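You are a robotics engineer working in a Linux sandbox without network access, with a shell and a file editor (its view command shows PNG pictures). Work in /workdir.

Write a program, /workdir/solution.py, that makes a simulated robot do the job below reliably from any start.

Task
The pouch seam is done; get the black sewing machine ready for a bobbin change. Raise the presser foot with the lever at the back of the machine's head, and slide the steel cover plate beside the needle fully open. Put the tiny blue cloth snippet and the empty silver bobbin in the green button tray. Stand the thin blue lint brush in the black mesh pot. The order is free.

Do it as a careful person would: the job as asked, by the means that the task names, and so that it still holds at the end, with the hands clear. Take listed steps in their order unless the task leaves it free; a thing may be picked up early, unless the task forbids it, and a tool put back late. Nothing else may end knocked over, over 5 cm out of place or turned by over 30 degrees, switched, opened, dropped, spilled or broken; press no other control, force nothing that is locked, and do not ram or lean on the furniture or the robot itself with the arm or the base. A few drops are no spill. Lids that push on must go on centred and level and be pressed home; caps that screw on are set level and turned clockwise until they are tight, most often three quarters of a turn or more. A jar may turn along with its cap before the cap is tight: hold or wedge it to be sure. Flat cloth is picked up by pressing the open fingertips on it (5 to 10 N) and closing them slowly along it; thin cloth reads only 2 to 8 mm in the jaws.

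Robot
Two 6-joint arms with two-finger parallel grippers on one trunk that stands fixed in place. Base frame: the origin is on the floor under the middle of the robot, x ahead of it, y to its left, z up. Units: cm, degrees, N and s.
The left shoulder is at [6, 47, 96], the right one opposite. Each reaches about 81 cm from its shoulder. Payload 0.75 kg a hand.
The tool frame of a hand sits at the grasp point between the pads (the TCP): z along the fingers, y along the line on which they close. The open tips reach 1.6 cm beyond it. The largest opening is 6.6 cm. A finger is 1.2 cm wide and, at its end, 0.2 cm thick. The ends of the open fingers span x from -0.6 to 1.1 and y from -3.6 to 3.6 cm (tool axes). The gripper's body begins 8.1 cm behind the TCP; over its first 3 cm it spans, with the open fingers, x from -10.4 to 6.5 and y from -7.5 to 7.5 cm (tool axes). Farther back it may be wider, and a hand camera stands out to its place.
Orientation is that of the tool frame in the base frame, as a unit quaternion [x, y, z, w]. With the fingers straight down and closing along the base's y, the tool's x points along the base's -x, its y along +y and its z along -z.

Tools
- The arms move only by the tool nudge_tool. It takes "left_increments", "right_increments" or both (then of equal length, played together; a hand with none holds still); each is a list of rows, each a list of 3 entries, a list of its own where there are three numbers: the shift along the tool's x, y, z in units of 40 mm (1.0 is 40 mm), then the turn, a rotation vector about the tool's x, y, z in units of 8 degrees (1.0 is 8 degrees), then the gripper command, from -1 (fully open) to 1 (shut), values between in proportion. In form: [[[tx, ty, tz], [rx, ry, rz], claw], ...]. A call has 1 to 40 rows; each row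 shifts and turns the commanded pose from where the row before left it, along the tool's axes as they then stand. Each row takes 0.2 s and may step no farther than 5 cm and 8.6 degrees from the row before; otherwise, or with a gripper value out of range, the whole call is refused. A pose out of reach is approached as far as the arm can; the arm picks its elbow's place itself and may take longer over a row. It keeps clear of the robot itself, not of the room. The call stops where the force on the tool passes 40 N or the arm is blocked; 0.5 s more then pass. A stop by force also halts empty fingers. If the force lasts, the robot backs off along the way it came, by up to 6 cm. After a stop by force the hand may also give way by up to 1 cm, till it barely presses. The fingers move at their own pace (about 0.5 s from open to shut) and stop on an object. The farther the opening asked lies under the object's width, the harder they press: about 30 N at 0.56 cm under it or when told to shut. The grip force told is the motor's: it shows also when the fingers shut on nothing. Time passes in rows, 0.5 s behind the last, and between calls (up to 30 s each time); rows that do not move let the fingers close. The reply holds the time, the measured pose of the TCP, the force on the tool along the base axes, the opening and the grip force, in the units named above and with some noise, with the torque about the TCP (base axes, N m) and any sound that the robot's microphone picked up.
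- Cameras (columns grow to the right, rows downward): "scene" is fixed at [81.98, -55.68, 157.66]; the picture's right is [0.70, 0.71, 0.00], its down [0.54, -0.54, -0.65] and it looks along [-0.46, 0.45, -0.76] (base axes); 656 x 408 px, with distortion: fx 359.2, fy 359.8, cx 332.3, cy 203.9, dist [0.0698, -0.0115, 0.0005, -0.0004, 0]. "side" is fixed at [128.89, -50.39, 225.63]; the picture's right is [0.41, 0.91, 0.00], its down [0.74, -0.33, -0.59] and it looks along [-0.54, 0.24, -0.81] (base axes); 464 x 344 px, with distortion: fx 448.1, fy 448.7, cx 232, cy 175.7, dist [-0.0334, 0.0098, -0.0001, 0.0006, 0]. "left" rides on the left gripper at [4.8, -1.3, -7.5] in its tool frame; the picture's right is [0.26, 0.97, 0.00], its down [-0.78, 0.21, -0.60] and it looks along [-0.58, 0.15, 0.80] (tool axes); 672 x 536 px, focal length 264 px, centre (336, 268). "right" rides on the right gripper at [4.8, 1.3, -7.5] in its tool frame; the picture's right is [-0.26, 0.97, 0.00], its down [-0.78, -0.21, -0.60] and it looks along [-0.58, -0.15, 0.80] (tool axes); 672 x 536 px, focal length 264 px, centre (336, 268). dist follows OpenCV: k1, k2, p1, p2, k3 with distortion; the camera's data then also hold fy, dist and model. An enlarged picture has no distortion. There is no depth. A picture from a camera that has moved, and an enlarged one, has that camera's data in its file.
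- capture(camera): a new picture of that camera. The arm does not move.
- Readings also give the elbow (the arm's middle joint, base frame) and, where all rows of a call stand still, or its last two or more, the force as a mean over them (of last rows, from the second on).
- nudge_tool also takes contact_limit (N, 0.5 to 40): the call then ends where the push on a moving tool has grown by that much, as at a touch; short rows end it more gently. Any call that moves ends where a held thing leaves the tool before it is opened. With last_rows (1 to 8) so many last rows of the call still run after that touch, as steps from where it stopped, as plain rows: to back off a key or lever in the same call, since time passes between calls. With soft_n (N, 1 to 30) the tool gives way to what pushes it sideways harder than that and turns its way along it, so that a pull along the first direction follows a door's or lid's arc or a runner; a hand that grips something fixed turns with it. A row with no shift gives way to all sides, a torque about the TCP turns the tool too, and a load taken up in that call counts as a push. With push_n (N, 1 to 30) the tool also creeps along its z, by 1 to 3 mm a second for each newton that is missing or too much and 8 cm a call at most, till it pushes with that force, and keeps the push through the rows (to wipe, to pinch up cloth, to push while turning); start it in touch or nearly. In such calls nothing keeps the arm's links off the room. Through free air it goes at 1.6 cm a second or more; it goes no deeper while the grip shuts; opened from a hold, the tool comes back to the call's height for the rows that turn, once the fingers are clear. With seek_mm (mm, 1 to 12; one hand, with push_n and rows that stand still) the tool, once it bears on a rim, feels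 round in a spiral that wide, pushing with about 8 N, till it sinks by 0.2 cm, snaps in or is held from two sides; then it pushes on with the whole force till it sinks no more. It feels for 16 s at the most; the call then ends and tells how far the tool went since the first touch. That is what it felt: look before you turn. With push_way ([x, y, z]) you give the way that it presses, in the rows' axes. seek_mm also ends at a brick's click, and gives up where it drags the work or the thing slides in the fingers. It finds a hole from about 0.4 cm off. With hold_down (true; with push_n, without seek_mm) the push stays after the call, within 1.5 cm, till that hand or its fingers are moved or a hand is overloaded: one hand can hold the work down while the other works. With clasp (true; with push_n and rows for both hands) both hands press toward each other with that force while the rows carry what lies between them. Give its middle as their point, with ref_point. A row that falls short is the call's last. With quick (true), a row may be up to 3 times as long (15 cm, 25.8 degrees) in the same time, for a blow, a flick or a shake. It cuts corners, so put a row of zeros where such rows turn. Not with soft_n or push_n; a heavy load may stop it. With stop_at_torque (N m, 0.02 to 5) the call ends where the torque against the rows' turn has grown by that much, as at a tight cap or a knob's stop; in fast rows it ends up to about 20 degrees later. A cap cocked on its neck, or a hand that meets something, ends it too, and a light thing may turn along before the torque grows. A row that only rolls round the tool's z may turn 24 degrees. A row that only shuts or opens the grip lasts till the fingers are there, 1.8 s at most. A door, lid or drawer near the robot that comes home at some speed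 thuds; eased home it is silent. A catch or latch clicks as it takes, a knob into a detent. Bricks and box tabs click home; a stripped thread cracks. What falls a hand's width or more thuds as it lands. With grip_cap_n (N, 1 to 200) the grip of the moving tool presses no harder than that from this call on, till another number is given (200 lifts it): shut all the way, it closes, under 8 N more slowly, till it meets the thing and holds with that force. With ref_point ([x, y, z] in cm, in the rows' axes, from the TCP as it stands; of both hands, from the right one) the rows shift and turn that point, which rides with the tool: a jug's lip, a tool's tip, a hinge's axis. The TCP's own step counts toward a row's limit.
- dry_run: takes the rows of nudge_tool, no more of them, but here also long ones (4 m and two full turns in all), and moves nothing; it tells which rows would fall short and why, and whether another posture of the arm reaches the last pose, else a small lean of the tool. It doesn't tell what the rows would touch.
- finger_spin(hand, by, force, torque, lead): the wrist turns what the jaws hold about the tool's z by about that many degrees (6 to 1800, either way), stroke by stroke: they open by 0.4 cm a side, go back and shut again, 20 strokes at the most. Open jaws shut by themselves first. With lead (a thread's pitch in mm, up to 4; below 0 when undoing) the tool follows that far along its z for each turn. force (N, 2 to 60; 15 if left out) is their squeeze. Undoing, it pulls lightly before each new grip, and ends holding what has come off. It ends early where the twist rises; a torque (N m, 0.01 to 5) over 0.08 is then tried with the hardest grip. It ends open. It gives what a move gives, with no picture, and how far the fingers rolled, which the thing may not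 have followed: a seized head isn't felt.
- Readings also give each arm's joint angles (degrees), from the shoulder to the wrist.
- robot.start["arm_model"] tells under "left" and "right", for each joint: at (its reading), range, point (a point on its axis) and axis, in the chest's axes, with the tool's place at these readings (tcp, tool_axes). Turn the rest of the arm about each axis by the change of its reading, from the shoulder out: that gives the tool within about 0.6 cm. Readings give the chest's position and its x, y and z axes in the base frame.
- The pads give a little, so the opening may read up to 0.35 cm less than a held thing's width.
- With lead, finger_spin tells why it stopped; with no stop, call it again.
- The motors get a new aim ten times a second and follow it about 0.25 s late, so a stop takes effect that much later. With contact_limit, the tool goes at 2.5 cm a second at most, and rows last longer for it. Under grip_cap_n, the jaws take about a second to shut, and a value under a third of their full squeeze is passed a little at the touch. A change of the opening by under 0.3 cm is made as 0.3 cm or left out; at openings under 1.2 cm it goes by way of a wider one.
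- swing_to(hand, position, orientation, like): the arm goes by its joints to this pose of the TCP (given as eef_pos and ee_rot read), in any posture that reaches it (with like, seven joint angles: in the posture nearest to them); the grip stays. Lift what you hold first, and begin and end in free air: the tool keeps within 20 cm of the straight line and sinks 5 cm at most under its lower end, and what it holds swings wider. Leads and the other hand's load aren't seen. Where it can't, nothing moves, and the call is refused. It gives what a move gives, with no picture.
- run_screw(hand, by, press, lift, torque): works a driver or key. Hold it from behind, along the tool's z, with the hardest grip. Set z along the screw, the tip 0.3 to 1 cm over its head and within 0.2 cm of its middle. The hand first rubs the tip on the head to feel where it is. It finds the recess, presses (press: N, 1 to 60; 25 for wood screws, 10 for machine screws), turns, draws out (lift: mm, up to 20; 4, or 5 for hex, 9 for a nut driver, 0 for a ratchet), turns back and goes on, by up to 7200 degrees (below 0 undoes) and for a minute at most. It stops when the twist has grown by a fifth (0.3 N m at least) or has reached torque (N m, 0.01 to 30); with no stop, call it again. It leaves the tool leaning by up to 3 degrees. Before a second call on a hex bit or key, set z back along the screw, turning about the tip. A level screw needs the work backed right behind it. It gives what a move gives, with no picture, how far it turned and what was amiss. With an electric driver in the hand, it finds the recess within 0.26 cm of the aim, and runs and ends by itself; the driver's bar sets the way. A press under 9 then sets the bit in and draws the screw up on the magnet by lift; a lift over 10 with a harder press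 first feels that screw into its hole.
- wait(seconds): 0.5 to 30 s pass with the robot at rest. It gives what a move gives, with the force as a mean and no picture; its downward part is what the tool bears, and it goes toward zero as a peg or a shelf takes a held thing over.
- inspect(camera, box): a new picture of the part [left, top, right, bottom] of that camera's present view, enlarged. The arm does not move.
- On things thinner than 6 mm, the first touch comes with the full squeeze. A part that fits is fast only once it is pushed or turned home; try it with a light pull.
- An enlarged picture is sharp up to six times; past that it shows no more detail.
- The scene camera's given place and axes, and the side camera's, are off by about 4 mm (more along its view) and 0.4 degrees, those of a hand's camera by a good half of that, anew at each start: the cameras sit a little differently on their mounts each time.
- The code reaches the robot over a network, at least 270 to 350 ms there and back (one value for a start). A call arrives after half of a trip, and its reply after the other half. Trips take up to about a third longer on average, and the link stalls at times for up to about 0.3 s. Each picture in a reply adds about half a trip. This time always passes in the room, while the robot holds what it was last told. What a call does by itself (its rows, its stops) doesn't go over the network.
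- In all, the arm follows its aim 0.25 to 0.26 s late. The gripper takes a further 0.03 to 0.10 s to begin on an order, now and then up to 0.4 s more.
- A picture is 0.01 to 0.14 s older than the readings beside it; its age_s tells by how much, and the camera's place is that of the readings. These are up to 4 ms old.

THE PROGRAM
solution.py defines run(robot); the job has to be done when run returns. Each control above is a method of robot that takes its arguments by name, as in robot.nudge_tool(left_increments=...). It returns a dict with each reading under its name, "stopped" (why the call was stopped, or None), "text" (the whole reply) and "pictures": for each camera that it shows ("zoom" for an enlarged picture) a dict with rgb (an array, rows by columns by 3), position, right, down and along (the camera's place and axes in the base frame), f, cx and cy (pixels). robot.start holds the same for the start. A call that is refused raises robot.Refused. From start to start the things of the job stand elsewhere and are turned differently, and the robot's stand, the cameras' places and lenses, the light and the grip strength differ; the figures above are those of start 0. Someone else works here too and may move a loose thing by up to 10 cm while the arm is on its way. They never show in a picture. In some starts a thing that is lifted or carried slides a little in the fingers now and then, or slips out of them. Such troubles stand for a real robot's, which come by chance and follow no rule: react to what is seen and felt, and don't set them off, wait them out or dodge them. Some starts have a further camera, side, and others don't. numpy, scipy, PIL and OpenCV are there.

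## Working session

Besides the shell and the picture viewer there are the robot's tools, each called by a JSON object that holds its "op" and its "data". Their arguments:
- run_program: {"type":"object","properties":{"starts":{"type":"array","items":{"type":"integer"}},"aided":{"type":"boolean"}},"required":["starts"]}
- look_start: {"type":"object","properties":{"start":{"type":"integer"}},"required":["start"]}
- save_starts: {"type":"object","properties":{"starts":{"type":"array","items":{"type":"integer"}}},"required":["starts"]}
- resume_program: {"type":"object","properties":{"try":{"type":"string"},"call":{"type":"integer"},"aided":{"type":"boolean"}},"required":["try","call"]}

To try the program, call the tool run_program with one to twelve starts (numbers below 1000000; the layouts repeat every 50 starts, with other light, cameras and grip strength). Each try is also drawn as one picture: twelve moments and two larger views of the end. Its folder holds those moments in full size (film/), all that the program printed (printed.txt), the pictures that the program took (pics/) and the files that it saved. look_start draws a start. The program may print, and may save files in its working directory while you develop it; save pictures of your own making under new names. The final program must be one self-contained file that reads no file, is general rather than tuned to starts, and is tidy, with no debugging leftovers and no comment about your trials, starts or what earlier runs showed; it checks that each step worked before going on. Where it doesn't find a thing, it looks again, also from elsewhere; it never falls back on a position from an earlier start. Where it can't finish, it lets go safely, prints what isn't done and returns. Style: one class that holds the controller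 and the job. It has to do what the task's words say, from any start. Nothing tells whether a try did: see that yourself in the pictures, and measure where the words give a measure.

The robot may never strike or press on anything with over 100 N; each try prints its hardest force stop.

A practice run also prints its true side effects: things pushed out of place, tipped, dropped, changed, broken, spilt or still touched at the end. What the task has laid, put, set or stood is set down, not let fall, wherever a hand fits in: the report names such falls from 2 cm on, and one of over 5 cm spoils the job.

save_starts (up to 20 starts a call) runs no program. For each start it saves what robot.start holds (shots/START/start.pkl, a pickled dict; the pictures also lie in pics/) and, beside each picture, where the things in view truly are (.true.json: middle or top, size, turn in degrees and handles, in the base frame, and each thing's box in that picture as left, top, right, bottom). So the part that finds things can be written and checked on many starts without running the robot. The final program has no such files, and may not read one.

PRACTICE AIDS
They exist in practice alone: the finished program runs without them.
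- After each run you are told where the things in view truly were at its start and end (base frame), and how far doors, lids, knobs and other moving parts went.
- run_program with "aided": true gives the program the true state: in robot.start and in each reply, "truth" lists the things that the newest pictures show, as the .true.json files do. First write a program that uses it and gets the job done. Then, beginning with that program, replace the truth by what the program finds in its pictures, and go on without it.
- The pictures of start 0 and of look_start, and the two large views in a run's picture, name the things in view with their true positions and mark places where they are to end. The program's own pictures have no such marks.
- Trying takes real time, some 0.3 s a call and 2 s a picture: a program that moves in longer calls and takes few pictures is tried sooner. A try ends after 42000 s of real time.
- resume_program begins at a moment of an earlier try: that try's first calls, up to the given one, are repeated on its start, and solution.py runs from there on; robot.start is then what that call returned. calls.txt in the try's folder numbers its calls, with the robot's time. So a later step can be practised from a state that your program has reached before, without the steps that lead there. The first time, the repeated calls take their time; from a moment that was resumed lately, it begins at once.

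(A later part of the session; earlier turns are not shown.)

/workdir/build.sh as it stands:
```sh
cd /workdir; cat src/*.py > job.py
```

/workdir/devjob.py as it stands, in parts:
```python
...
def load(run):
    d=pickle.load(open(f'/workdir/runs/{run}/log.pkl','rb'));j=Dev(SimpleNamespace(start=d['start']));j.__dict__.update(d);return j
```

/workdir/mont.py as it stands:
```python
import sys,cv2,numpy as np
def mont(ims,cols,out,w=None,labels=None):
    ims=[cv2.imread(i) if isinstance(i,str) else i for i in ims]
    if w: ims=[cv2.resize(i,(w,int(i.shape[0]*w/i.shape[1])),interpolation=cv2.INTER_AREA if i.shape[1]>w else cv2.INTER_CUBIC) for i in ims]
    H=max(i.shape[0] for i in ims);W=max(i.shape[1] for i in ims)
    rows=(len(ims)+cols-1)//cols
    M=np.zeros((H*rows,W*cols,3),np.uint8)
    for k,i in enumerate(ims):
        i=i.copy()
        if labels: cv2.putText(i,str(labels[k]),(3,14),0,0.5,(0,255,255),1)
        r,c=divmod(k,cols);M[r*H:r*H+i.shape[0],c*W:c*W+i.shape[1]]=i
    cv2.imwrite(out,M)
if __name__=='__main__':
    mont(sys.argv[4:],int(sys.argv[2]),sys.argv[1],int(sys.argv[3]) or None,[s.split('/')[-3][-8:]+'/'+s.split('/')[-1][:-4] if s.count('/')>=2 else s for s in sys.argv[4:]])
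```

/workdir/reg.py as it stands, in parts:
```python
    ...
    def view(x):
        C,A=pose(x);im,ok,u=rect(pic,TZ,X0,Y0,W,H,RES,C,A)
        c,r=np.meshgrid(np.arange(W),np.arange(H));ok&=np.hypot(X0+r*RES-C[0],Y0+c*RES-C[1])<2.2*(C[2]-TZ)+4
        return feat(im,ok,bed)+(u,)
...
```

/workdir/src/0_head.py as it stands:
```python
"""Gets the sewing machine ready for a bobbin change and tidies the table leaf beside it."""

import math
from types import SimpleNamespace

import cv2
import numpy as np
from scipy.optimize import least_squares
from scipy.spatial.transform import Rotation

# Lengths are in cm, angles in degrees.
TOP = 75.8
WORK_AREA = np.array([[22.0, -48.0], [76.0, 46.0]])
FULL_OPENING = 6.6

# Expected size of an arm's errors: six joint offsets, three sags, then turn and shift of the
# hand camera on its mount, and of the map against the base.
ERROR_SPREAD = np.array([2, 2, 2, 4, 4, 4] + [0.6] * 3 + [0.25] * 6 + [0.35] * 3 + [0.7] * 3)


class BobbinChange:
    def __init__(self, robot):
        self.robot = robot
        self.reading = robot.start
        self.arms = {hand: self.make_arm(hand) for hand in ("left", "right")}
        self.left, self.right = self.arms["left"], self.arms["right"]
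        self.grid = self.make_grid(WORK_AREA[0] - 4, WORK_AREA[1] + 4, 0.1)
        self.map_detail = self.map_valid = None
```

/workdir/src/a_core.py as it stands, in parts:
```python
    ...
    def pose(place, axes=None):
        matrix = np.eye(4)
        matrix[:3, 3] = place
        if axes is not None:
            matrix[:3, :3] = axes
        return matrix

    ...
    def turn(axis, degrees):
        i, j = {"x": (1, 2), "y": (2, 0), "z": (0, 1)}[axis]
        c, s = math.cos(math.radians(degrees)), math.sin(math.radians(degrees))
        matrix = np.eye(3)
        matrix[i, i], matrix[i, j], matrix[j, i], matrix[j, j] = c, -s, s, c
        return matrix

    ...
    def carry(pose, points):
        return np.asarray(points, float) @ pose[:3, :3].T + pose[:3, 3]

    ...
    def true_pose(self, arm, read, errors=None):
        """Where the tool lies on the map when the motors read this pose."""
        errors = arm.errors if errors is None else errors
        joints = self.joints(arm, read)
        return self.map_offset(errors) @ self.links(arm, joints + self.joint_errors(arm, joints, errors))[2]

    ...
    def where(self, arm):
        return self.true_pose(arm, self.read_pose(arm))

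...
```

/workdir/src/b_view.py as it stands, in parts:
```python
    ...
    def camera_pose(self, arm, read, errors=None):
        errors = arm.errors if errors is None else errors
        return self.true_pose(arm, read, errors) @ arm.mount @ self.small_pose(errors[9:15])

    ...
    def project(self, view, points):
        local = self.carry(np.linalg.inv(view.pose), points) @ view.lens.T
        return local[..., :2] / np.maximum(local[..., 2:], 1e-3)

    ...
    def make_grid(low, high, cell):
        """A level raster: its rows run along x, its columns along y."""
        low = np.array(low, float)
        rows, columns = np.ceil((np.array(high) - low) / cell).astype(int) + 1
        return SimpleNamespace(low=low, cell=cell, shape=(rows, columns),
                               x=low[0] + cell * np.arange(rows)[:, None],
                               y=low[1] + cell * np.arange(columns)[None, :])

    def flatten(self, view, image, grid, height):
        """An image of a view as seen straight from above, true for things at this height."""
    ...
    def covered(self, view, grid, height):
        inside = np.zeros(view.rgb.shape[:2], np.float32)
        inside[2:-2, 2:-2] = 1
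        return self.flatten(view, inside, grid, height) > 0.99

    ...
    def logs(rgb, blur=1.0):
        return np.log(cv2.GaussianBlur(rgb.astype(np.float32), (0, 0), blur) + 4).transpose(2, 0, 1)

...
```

View /workdir/v/a.png

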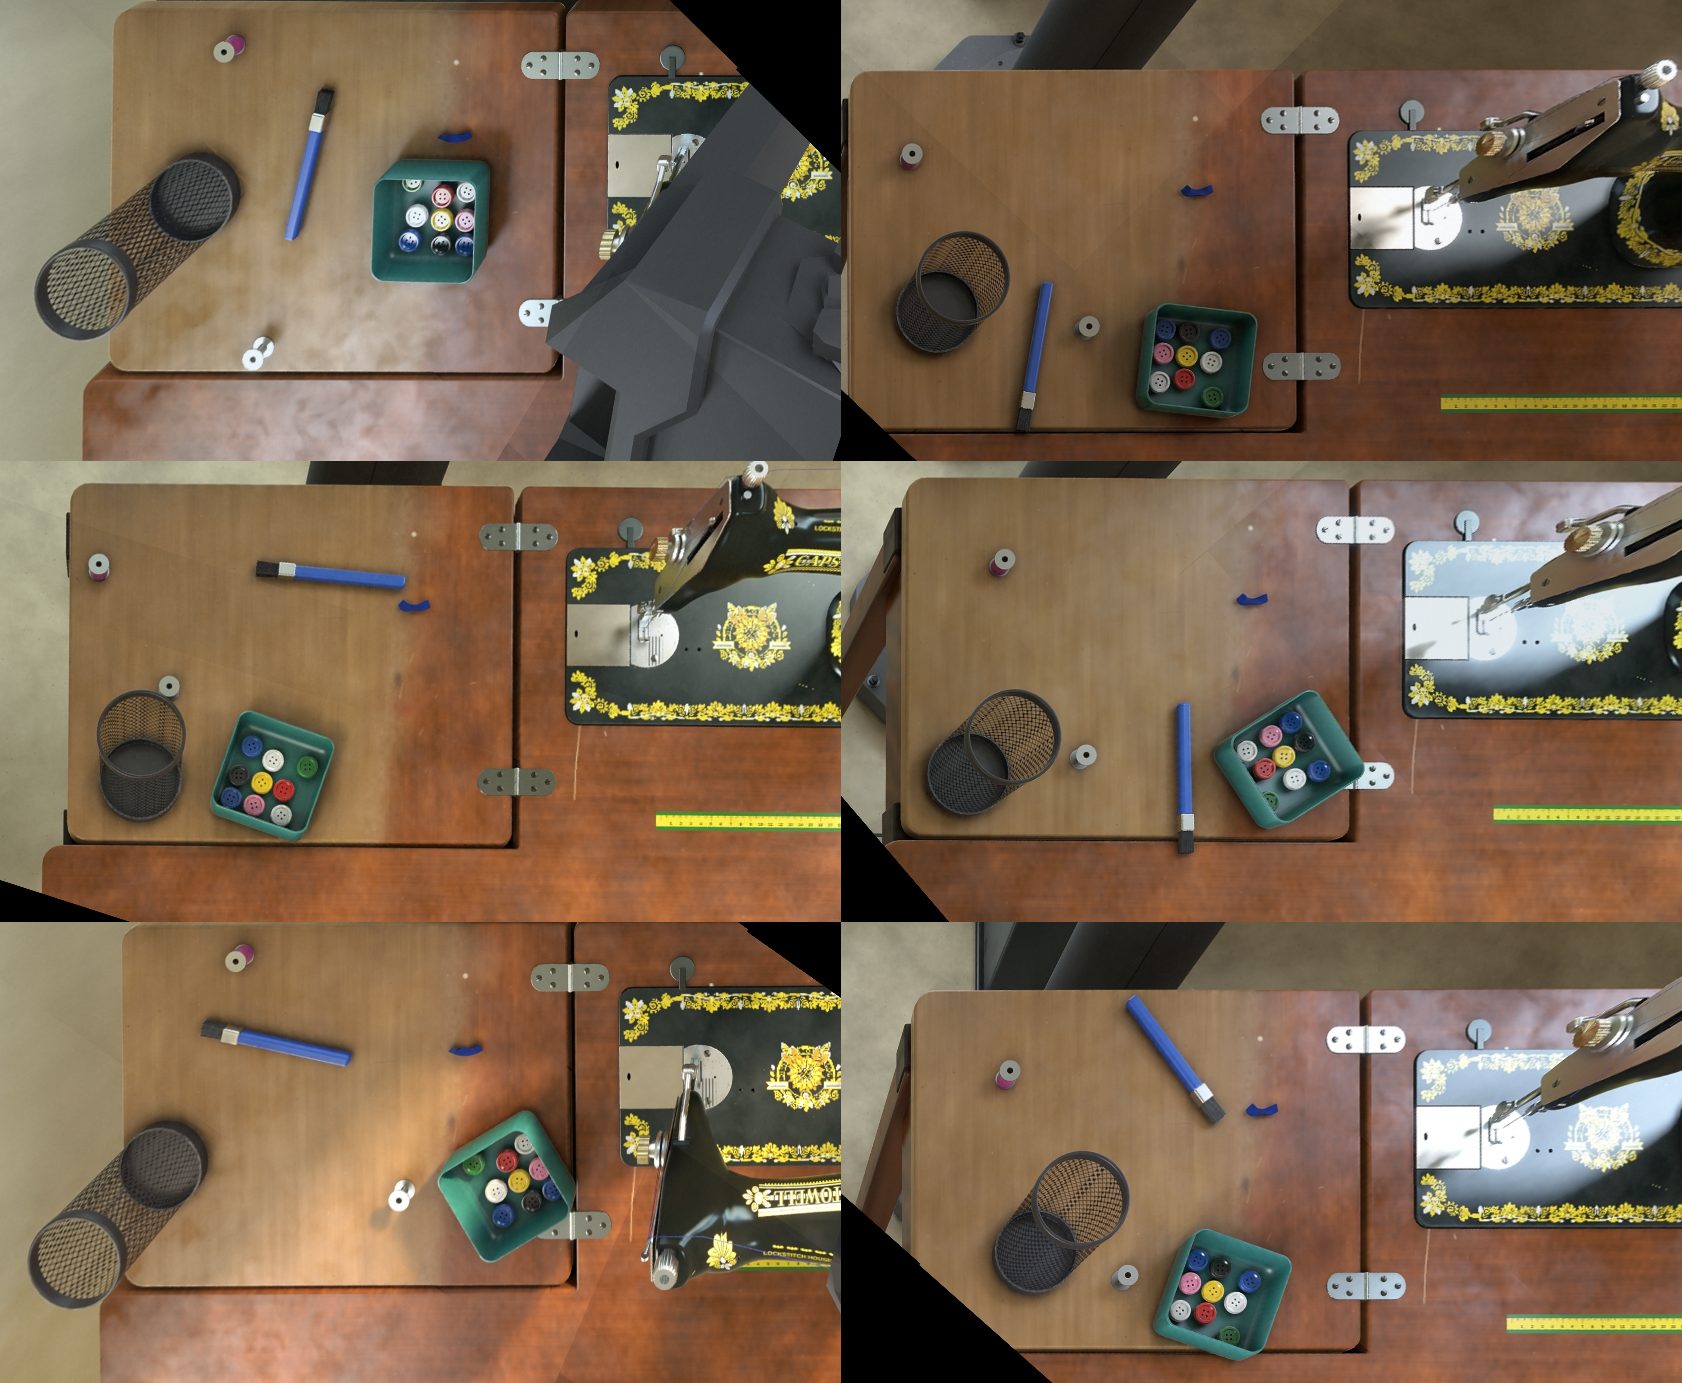

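```bash
cd /workdir; python3 - <<'E'
from devjob import *
from mont import mont
ims=[]
for r,c in [('006_start5',(40,15.6)),('006_start1',(40,15.6))]:
    j=load(r);v=j.log[0]
    g=j.make_grid([c[0]-11,c[1]-10],[c[0]+13,c[1]+12],0.025)
    im=j.flatten(v,v.rgb,g,76)[...,::-1].copy()
    for k in range(0,25):
        cv2.line(im,(0,k*40),(12,k*40),(0,255,0));cv2.line(im,(k*40,0),(k*40,12),(0,255,0))
    ims.append(im)
mont(ims,2,'v/a.png')
E
```

```text
(no output)
```

View /workdir/v/a.png

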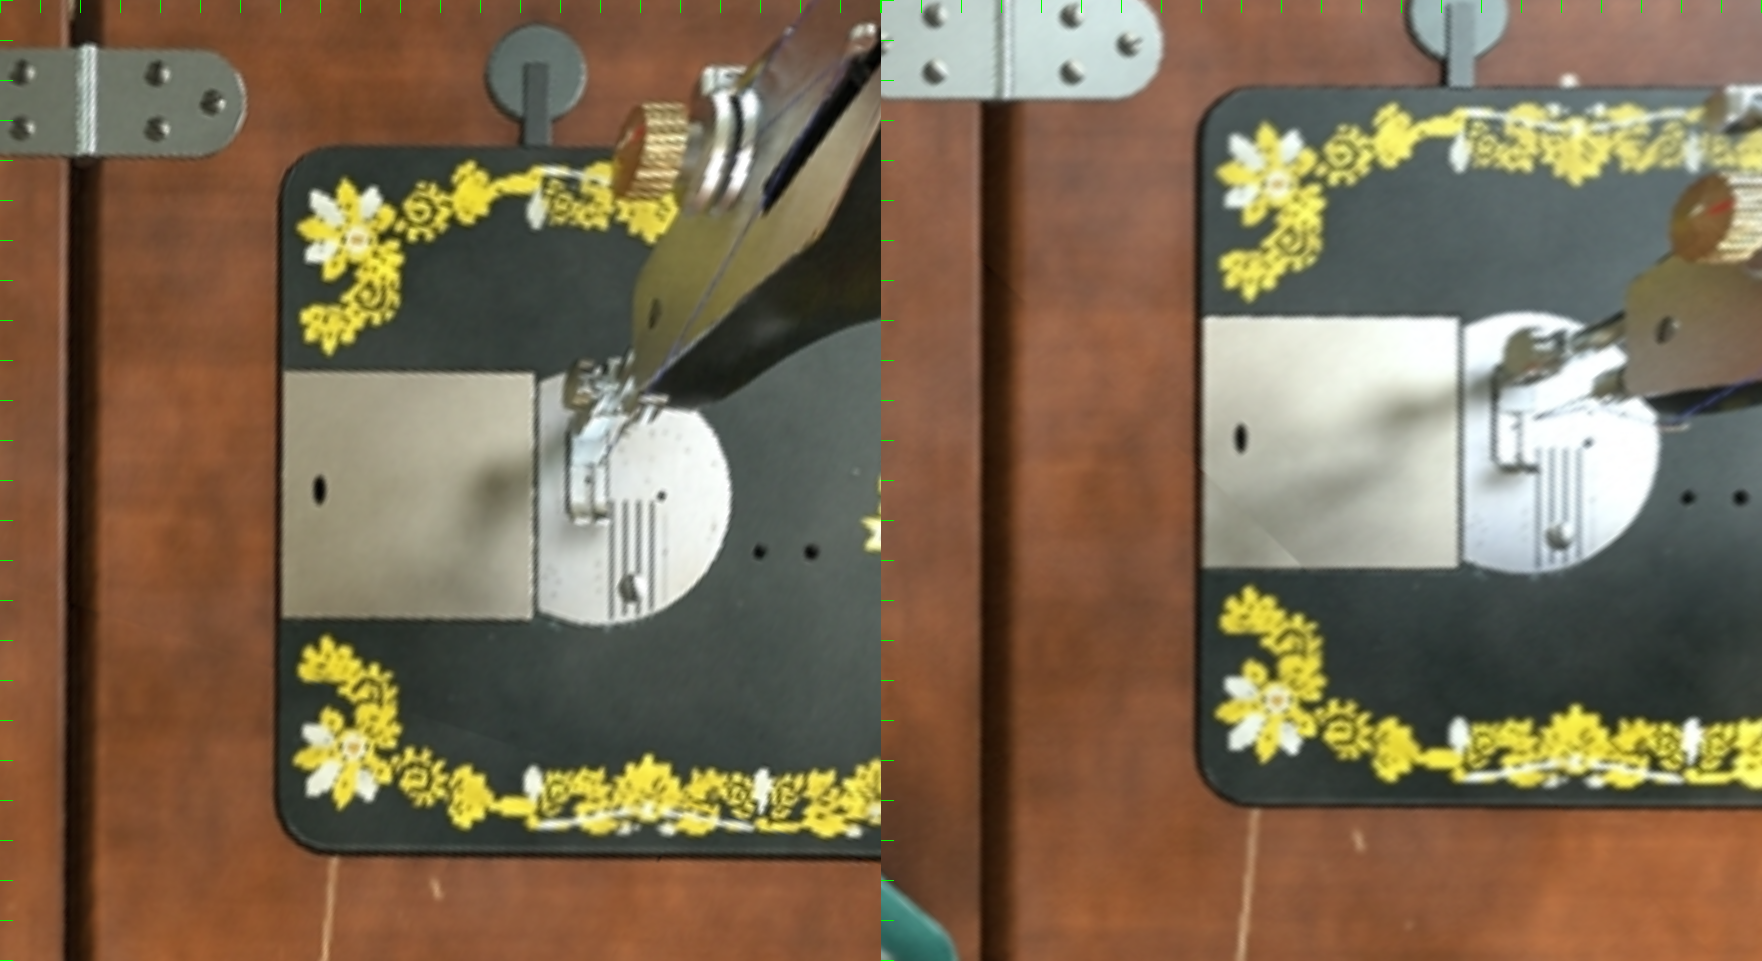

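```bash
cd /workdir; cat > src/c_find.py <<'E'

    # ------------------------------------------------------ finding things

    def edges(self, view, grid, height):
        """Directions of the edges at this height, as doubled angles; a clear edge has length one."""
        flat = cv2.GaussianBlur(np.log(self.flatten(view, view.rgb, grid, height) + np.float32(10)), (0, 0), 0.8)
        field = ((cv2.Sobel(flat, -1, 0, 1) + 1j * cv2.Sobel(flat, -1, 1, 0)) ** 2).sum(axis=2)
        return field / (np.abs(field) + 0.6) * cv2.erode(self.covered(view, grid, height).astype(np.uint8), np.ones((7, 7)))

    @staticmethod
    def outline_fit(field, grid, *lines):
        """For every cell, how well edges follow these lines (complex points) drawn round it."""
        half = int(max(np.abs(line).max() for line in lines) / grid.cell) + 2
        kernel = np.zeros((2 * half + 1,) * 2, np.complex64)
        for line in lines:
            cells = np.rint(line / grid.cell) + half * (1 + 1j)
            np.add.at(kernel, (cells.real.astype(int), cells.imag.astype(int)), -np.exp(2j * np.angle(np.gradient(line))))
        kernel /= sum(map(len, lines))
        return sum(cv2.filter2D(part(field).astype(np.float32), -1, part(kernel), borderType=cv2.BORDER_CONSTANT)
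                   for part in (np.real, np.imag))

    @staticmethod
    def circle(radius):
        return radius * np.exp(2j * np.pi * np.arange(360) / 360)

    @staticmethod
    def peaks(score, grid, least, apart):
        """Places where a score stands out, the best first."""
        tops = np.argwhere((score > least) & (score >= cv2.dilate(score, np.ones((int(apart / grid.cell) | 1,) * 2))))
        return [(grid.low + cell * grid.cell, score[tuple(cell)])
                for cell in sorted(tops, key=lambda cell: -score[tuple(cell)])]

    def colours(self, view, points):
        """Logarithms of the colours at which a view shows these points."""
        pixels = self.project(view, points).reshape(1, -1, 2).astype(np.float32)
        return np.log(cv2.remap(view.rgb, pixels, None, cv2.INTER_LINEAR)[0] + 4.0)

    def ring(self, view, place, radius, height):
        line = self.circle(radius)[::5]
        return self.colours(view, np.c_[place[0] + line.real, place[1] + line.imag, np.full(len(line), height)])

    def footprints(self, view, grid, mask, height, gaps=0.3):
        """Outlines of the upright things, this high, that a mask of a view shows."""
        layers = [self.flatten(view, mask.astype(np.float32), grid, level) > 0.5 for level in (TOP + height, TOP)]
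        filled = []
        for layer in layers:
            layer = cv2.morphologyEx(layer.astype(np.uint8), cv2.MORPH_CLOSE, np.ones((int(gaps / grid.cell) | 1,) * 2))
            cv2.drawContours(layer, cv2.findContours(layer, cv2.RETR_EXTERNAL, cv2.CHAIN_APPROX_SIMPLE)[0], -1, 1, -1)
            filled.append(layer)
        found = []
        for contour in cv2.findContours(filled[0] & filled[1], cv2.RETR_EXTERNAL, cv2.CHAIN_APPROX_NONE)[0]:
            middle, sides, angle = cv2.minAreaRect(contour[:, 0, ::-1].copy())
            found.append(SimpleNamespace(
                place=grid.low + np.array(middle) * grid.cell, yaw=angle + 90 * (sides[1] > sides[0]),
                length=(max(sides) + 1) * grid.cell, breadth=(min(sides) + 1) * grid.cell,
                area=(cv2.contourArea(contour) + len(contour) / 2) * grid.cell ** 2))
        return found

    def frame(self, thing, height=0.0):
        return self.pose([*thing.place, height], self.turn("z", thing.yaw))

    def see_machine(self, views):
        """The middle of the shut cover plate, from the outline of the machine's bed."""
        grid = self.make_grid(*WORK_AREA, 0.1)
        field = sum(self.edges(view, grid, BED_TOP) for view in views)
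        field /= np.maximum(sum(self.covered(view, grid, BED_TOP) for view in views), 1)
        lines = [np.linspace(start, end, int(abs(end - start) * 10)) for start, end in BED_OUTLINE]
        fits = [(score, yaw, place) for yaw in range(-12, 13) for place, score in self.peaks(
            self.outline_fit(field, grid, *(line * np.exp(1j * math.radians(yaw)) for line in lines)), grid, 0.1, 3)[:1]]
        if fits:
            score, yaw, place = max(fits, key=lambda fit: fit[0])
            return SimpleNamespace(place=place, yaw=yaw, score=score)
        return None

    def see_tray(self, view, grid):
        red, green, blue = self.logs(view.rgb)
        teal = (green - red > 0.2) & (green - blue > -0.12) & (green - blue < 0.45) & (green > 3.0)
        return [thing for thing in self.footprints(view, grid, teal, TRAY_HEIGHT, 0.9)
                if thing.breadth > 9.2 and thing.length < 11.2 and thing.area > 70]

    def see_pot(self, view, grid):
        rim = self.edges(view, grid, TOP + POT_HEIGHT)
        score = (self.outline_fit(rim, grid, self.circle(POT_RADIUS), self.circle(POT_RADIUS - 0.3))
                 + self.outline_fit(self.edges(view, grid, TOP + 0.3), grid, self.circle(POT_RADIUS))) / 2
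        found = []
        for place, fit in self.peaks(score, grid, 0.1, 4)[:3]:
            found.append(SimpleNamespace(place=place, yaw=0.0, score=fit))
        return found

    def blueness(self, rgb):
        red, green, blue = self.logs(rgb, 0.7)
        return (blue - red > 0.45) & (blue - green > 0.25) & (blue > 3.4)

    def see_brush(self, view, grid):
        found = []
        for thing in self.footprints(view, grid, self.blueness(view.rgb), BRUSH_HEIGHT):
            if abs(thing.length - HANDLE_LENGTH) < 1.0 and 0.7 < thing.breadth < 1.8:
                found.append(thing)
        return found

    def see_snippet(self, view, grid):
        return [thing for thing in self.footprints(view, grid, self.blueness(view.rgb), 0.3)
                if 1.2 < thing.length < 4.2 and 0.6 < thing.area < 3.5]

    def see_bobbins(self, view, grid):
        field = self.edges(view, grid, TOP + BOBBIN_HEIGHT)
        score = np.minimum(self.outline_fit(field, grid, self.circle(BOBBIN_RADIUS)),
                           self.outline_fit(field, grid, self.circle(0.28)))
        return [SimpleNamespace(place=place, yaw=0.0, score=fit) for place, fit in self.peaks(score, grid, 0.2, 1.5)]
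E
python3 - <<'E'
s=open('/workdir/src/0_head.py').read()
s=s.replace('''FULL_OPENING = 6.6
''','''FULL_OPENING = 6.6

# The things of the job.
TRAY_SIDE, TRAY_HEIGHT = 10.0, 2.6
POT_RADIUS, POT_HEIGHT = 4.0, 9.8
BOBBIN_RADIUS, BOBBIN_HEIGHT = 1.0, 1.2
BRUSH_LENGTH, HANDLE_LENGTH, BRUSH_HEIGHT = 15.0, 11.3, 0.8

# The machine, from the middle of its shut cover plate: x across the bed, y toward the hand wheel.
BED_TOP = 76.0
BED_OUTLINE = [(-7.5 - 3.2j, 7.7 - 3.2j), (-8.8 - 2j, -8.8 + 12j), (9.05 - 2j, 9.05 + 20j),
               (-3.1 - 3j, -3.1 + 3j), (3.1 - 3j, 3.1 + 3j), (-3 + 3.2j, 3 + 3.2j)]
''')
open('/workdir/src/0_head.py','w').write(s)
E
sh build.sh
cat > td.py <<'E'
from devjob import *
import json,glob
RUNS=['005_start3','005_start8','006_start1','006_start5','006_start6','006_start10','006_start18']
def truth(s):
    T={}
    for f in glob.glob(f'/workdir/shots/{s}/pics/*.true.json'):
        for t in json.load(open(f))['things']: T[t['name']]=t
    return T
def get(r):
    j=load(r);vs=[v for v in j.log if v.tag in('mosaic','cal')]
    for v in vs:
        if v.read is not None:v.pose=j.camera_pose(j.arms[v.camera],v.read)
    return j,vs,truth(int(r.split('start')[1]))
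E
python3 - <<'E'
from td import *
for r in RUNS:
    j,vs,T=get(r);t=time.time()
    m=j.see_machine(vs);m1=j.see_machine(vs[:1]);m2=j.see_machine(vs[1:])
    print(r,[(x.place-T['slide plate']['centre'][:2],x.yaw,round(float(x.score),2)) for x in (m,m1,m2) if x],round(time.time()-t,1))
    off=m.place-T['slide plate']['centre'][:2]
    g=j.make_grid(*WORK_AREA,0.1)
    for n,f in (('button tray',j.see_tray),('pen pot',j.see_pot),('lint brush',j.see_brush),('cloth snippet',j.see_snippet),('empty bobbin',j.see_bobbins)):
        o=[]
        for v in vs:
            o.append('|'+' '.join(('%.1f'%np.linalg.norm(x.place-off-T[n]['centre'][:2]))+(':%.0f'%(100*x.score) if hasattr(x,'score') else '') for x in f(v,g)[:4]))
        print('  ',n[-7:],''.join(o))
E
```

```text
005_start3 [(array([ 0.6, -0.7]), 0, 0.42), (array([ 0.5, -0.7]), 0, 0.46), (array([ 0.6, -0.8]), 0, 0.43)] 9.6
   on tray |0.2|||||||0.0|0.2||0.1|0.2|0.2
   pen pot |0.6:51 13.1:30 15.9:24|0.4:54 7.6:18 13.8:16|0.3:55 8.0:18 11.7:18|0.2:37 15.2:17 48.1:16|27.3:16 24.7:15 29.8:15|0.4:46 26.8:19 10.1:18|0.4:44 8.1:17 7.5:17|0.4:55 23.4:18 21.0:17|0.4:62 9.0:22 26.4:21|25.1:25 24.9:21 37.8:17|0.3:43 25.5:19 25.4:18|25.2:21 32.2:19 21.5:17|0.3:68 50.3:23 32.1:20
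   t brush ||1.8|1.7|1.7||||1.8|1.8|1.7|1.8||
   snippet |11.2 11.1 0.1|0.2|10.7|0.1|10.5 10.6|10.5||10.9 0.2|0.1|10.3 0.0||47.0 18.3|25.4 10.4 0.1
    bobbin |30.6:90 0.3:78 1.5:45 19.5:44|30.6:91 0.2:70 40.9:36 42.0:33|30.6:86 20.8:36 22.2:34 18.9:33|30.6:92 0.3:88 37.4:41 41.3:39|0.3:82 25.2:35 20.0:34 36.2:33|0.2:86 30.6:85 1.6:38 24.0:36|13.1:32 22.8:31 22.0:24 16.2:23|30.6:84 0.3:75 25.8:42 36.9:38|1.3:54 0.4:44 43.5:34 32.4:33|0.4:59 32.2:38 43.3:35 26.4:34|30.6:84 0.3:52 1.3:47 32.1:39|0.3:67 1.7:50 23.6:37 55.7:34|30.6:77 0.4:54 1.4:51 27.1:40
005_start8 [(array([ 0.6, -0.5]), 0, 0.47), (array([ 0.8, -0.5]), 0, 0.84), (array([ 0.6, -0.5]), 0, 0.45)] 9.0
   on tray |0.2|0.3||0.3|0.3|0.3|||0.3||0.3|0.3|0.4
   pen pot |0.1:70 4.2:29 75.1:28|0.6:37 21.9:21 28.3:20|0.3:58 8.6:19 13.5:15|71.2:19 78.1:18 21.2:18|36.1:19 28.2:16 15.8:15|14.2:19 43.5:18 28.3:15|0.2:49 8.1:14 8.2:13|0.3:44 70.7:21 40.2:20|0.3:64 54.6:27 67.2:24|74.4:23 65.6:22 48.9:21|0.4:46 34.1:20 29.6:19|22.8:21 75.3:21 45.5:20|0.3:70 71.2:26 73.3:22
   t brush |1.8|1.7|1.7|||1.8|1.7|1.7|||||
   snippet |15.1 14.4 0.2|16.0|0.2|15.2 19.3 0.2|15.1|15.6 0.2||15.9 15.2 0.3|15.9 15.5 0.3|15.9 15.5 19.0 0.2|16.2 0.2||57.8
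    bobbin |0.2:90 24.3:90 62.3:80 60.9:46|0.2:75 24.2:70 18.2:41 9.7:31|0.2:68 18.5:39 5.6:23 29.1:21|0.2:88 31.4:37 18.1:36 27.2:32|0.2:88 18.2:42 26.7:32 23.9:30|0.1:92 30.4:43 13.3:37 12.5:33|24.2:88 0.2:45 17.6:28 23.4:22|0.3:75 24.0:65 44.0:40 18.8:39|0.2:65 10.4:53 14.1:38 46.5:37|0.2:80 47.6:37 40.1:36 37.5:34|24.2:84 0.2:66 27.7:35 11.1:32|0.2:70 45.4:42 55.9:39 55.7:37|24.1:74 0.3:60 10.7:59 53.5:50
006_start1 [(array([0. , 1.2]), 0, 0.52), (array([0. , 1.2]), -1, 0.77), (array([0. , 1.2]), 0, 0.5)] 8.3
   on tray |0.2||||0.2|0.3||0.3|0.4||0.4|0.5|0.5
   pen pot |0.4:59 3.9:28 35.7:27|0.6:55 34.5:18 45.0:16|0.9:37 34.3:19 10.9:18|51.4:20 39.5:20 74.3:19|40.1:22 26.7:21 37.1:16|62.2:20 36.5:20 18.4:15|0.9:57 13.3:20 13.8:17|0.4:38 21.9:19 32.1:19|48.0:20 58.8:20 34.1:20|71.5:25 73.9:21 62.5:20|1.3:42 32.0:20 36.5:19|33.2:26 35.0:23 60.8:18|0.6:57 37.2:26 32.0:22
   t brush |2.0|1.8|1.9|1.8||1.8||1.9|||1.9||1.8
   snippet |21.0 0.2|18.1 0.3|17.9|17.9 0.2||21.5 0.1||21.4 17.6 0.3|0.1|0.2||21.8|0.3
    bobbin |21.0:88 0.3:86 50.4:60 50.7:44|20.9:77 21.9:31 16.2:30 21.1:28|0.3:90 21.0:79 11.8:32 33.8:31|21.0:93 0.3:81 15.7:41 20.6:36|21.4:35 13.8:33 14.6:28 28.2:26|0.2:77 1.7:47 14.0:32 15.4:31|36.7:31 26.0:31 36.4:30 36.5:29|0.4:79 23.4:37 21.9:33 44.2:31|0.2:73 31.7:38 30.3:36 40.0:36|0.2:84 31.5:43 36.9:36 50.8:35|21.0:84 0.2:82 19.1:35 17.4:35|47.8:41 16.2:36 37.8:36 44.3:35|21.1:61 0.4:60 10.5:44 19.0:43
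006_start5 [(array([1.3, 0.3]), 0, 0.49), (array([1.4, 0. ]), 0, 0.74), (array([1.2, 0.3]), 0, 0.47)] 8.6
   on tray |0.5|0.2||0.2|0.3|0.3|||0.4|||0.4|
   pen pot |0.6:62 13.4:26 69.3:25|0.6:69 11.6:22 8.0:20|0.6:74 10.7:20 16.0:19|75.4:23 11.4:19 36.0:18|0.3:22 11.4:20 22.6:17|0.6:25 63.0:22 14.1:20|0.5:61 8.4:19 12.3:18|0.6:69 8.0:24 10.8:23|0.5:74 13.4:21 48.1:21|14.1:21 71.0:21 20.3:19|0.5:73 10.4:18 14.2:18|73.9:21 68.7:19 76.4:19|0.4:70 15.5:25 11.9:24
   t brush |1.9|1.9||1.9||||1.9|||1.9||1.8
   snippet |26.4 21.4 0.1|27.0 21.9|27.1 22.0|26.8 21.7 0.0|21.7|26.4 21.2 0.0|26.9|26.9 21.9 0.1|0.1|0.1|22.5 0.0||27.4 0.1
    bobbin |0.4:89 14.3:89 62.4:64 63.2:43|14.4:83 0.4:74 14.5:38 12.0:33|0.4:85 14.3:85 12.0:34 12.2:34|39.8:43 34.6:40 40.0:36 47.3:35|31.8:38 39.3:34 14.7:32 15.8:31|64.9:33 12.1:32 20.6:32 12.0:29|0.4:90 14.3:89 14.1:35 21.0:34|0.4:86 32.3:41 39.9:38 13.2:38|0.4:68 10.9:44 1.5:37 15.9:37|10.8:58 12.1:48 10.0:45 57.5:37|14.2:69 12.1:47 11.2:43 32.7:34|56.3:37 32.9:36 16.4:35 58.1:35|0.4:56 14.3:49 12.3:47 70.1:41
006_start6 [(array([0.6, 0. ]), 0, 0.45), (array([0.8, 0. ]), 0, 0.8), (array([0.6, 0. ]), 0, 0.44)] 7.2
   on tray |0.2||0.2||0.2|0.2||0.1|||0.1|0.1|0.2
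   pen pot |0.4:64 5.3:28 63.8:22|0.2:51 7.4:18 11.9:16|0.3:69 27.4:21 16.3:20|77.2:20 25.4:19 37.7:16|25.9:24 8.3:17 30.1:17|17.8:21 0.4:20 63.9:19|0.3:57 7.5:15 26.2:14|0.2:61 7.9:22 8.0:20|0.2:68 61.7:19 12.7:19|70.7:24 50.5:19 18.1:17|0.3:67 34.1:17 35.3:16|37.0:25 68.4:20 30.0:20|0.3:69 15.8:21 35.3:21
   t brush |2.1|2.0||2.0|1.8|2.1||2.0||1.9|2.0||
   snippet |0.1||14.0|0.1|13.6|0.1||18.7 13.6 0.1|18.7 13.3 34.8 0.1|13.4 0.1|18.8 13.3 0.2|43.7 19.0|0.2
    bobbin |21.1:89 0.2:88 21.6:44 29.5:44|21.1:87 0.1:64 37.7:32 33.2:31|21.1:85 0.2:78 17.7:32 17.9:30|0.1:85 32.7:39 37.0:35 18.7:33|0.2:87 33.3:34 38.4:30 29.2:29|0.2:89 19.0:42 31.9:29 46.4:29|21.0:88 0.1:43 15.4:32 17.3:28|21.1:87 0.2:79 29.9:38 34.0:37|0.1:66 1.3:46 34.4:39 19.7:38|0.1:80 45.3:35 46.3:33 58.5:32|21.0:86 0.1:69 1.4:40 19.9:33|0.1:52 52.7:36 19.6:34 40.0:33|20.9:74 0.1:50 63.4:42 19.1:41
006_start10 [(array([-0.6,  0.4]), 0, 0.46), (array([-0.6,  0.4]), 0, 0.68), (array([-0.6,  0.4]), 0, 0.43)] 5.9
   on tray |0.5||||0.4|||0.4||||0.4|0.4
   pen pot |1.0:52 11.6:27 13.2:26|0.2:50 8.6:19 23.4:16|0.5:53 13.2:17 10.2:15|31.9:17 53.4:15 22.1:15|34.8:25 23.9:18 37.7:17|0.3:42 7.7:21 16.9:20|0.5:55 12.2:18 9.9:15|0.5:54 36.6:18 29.9:18|0.4:64 36.4:24 50.0:22|49.8:17 35.0:17 17.6:16|0.4:37 16.7:19 34.6:18|37.1:20 36.3:19 53.8:17|0.4:67 33.9:23 55.2:21
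   t brush |1.9||1.9|1.9||2.0||1.9|||1.9||1.9
   snippet |17.2 16.6 0.3|||17.1 0.2|17.0|17.2||16.8 0.3|0.3|16.6 0.3 13.4||16.6|16.5 0.4
    bobbin |28.3:90 0.3:77 38.9:41 1.1:41|28.3:92 0.3:79 24.4:33 1.0:33|28.3:91 0.2:83 29.2:25 24.6:24|28.3:91 23.9:41 27.3:39 22.7:34|0.2:86 10.1:29 7.8:29 11.5:29|0.2:76 28.2:62 9.0:30 14.0:29|23.7:29 35.1:27 34.0:27 35.5:23|0.3:81 28.2:79 23.4:34 19.2:30|0.3:66 39.7:32 29.0:32 28.8:31|0.3:70 19.6:33 31.5:32 28.8:31|28.3:89 0.2:74 19.6:37 12.8:27|0.2:68 1.1:48 31.3:40 11.3:34|28.1:73 1.2:42 47.5:36 42.0:35
006_start18 [(array([0.4, 1. ]), 0, 0.48), (array([0.6, 1. ]), 0, 0.86), (array([0.4, 1. ]), 0, 0.46)] 8.7
   on tray |0.1|0.3||0.3|0.3|0.4|||||0.2||
   pen pot |0.1:59 8.1:24 20.9:23|0.1:65 10.0:19 12.7:19|0.1:73 7.5:24 15.5:23|19.1:23 47.3:19 68.3:18|0.1:49 14.9:20 13.9:19|0.2:59 16.0:19 58.0:16|0.1:70 16.6:24 14.1:18|0.0:62 38.6:20 43.3:19|0.0:68 53.0:21 45.6:19|65.8:24 55.8:23 49.0:19|0.1:68 21.4:18 19.2:17|0.1:46 62.9:21 43.8:18|0.1:68 49.9:18 20.8:18
   t brush |1.9||1.9|1.9||||1.9|||1.9||2.1
   snippet |16.5 0.1|18.2 17.7|18.2 0.2|18.0 17.3 0.2|18.1 17.3|18.0 0.3||18.1 17.4 0.2|36.8 0.2|0.1|0.2|0.2|0.2
    bobbin |0.1:87 23.2:85 26.3:43 20.4:41|23.3:80 8.0:40 8.1:39 0.2:38|23.3:79 11.1:32 18.1:29 14.3:28|0.1:78 35.2:38 38.8:36 12.5:34|0.1:67 7.0:38 18.0:37 13.8:35|7.9:45 0.1:44 10.9:42 30.3:41|23.3:83 17.0:30 12.2:30 16.0:30|23.3:79 8.8:42 31.2:37 20.8:36|1.2:51 0.1:43 50.2:38 48.4:34|0.1:58 1.1:49 59.5:40 40.6:36|23.3:76 1.3:54 0.2:39 30.8:31|1.5:46 48.7:40 32.0:38 21.6:37|23.4:58 1.4:57 60.8:43 54.3:40
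```

```bash
cd /workdir; python3 - <<'E'
from td import *
from mont import mont
def box(x,y,z):return np.array([[a,b,c] for a in x for b in y for c in z],float)
def parts(w):
    P=[]
    for s in(1,-1):
        P.append(np.r_[box((-.6,.6),(s*w/2,s*(w/2+.3)),(1.6,)),box((-2.8,2.8),(s*w/2,s*(w/2+2.6)),(-4,))])
        P.append(np.r_[box((-2.8,2.8),(s*w/2,s*(w/2+2.6)),(-4,)),box((-3.2,3.2),(s*w/2,s*(w/2+4.2)),(-11,))])
    P.append(box((-3.2,3.2),(-5.5,5.5),(-11,-17)))
    P.append(box((-10.4,-5),(-2.3,2.3),(-8.1,-14.5)))
    P.append(box((3.5,6.5),(0,2.6),(-7,-10.2)))
    return P
ims=[]
for r in RUNS[:6]:
    j,vs,T=get(r);v=[v for v in j.log if v.tag=='grip'][0];j.reading=v.reading;w=j.where(j.right)
    im=cv2.resize(np.clip(255*(v.rgb[...,::-1]/255.)**.6,0,255).astype(np.uint8),None,fx=1.4,fy=1.4)
    for p in parts(6.6):
        u=j.project(v,j.carry(w,p))*1.4
        cv2.polylines(im,[cv2.convexHull(np.rint(u).astype(np.int32))],True,(0,255,0),1)
    ims.append(im[:,180:-130])
mont(ims,3,'v/a.png')
v=vs[1];im=cv2.resize(np.clip(255*(v.rgb[...,::-1]/255.)**.6,0,255).astype(np.uint8),None,fx=1.5,fy=1.5);w=j.true_pose(j.right,v.read)
for p in parts(6.6)[0:4:2]:
    u=j.project(v,j.carry(w,p))*1.5
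    cv2.polylines(im,[cv2.convexHull(np.rint(u).astype(np.int32))],True,(0,255,0),1)
cv2.imwrite('v/b.png',im)
E
```

```text
(no output)
```

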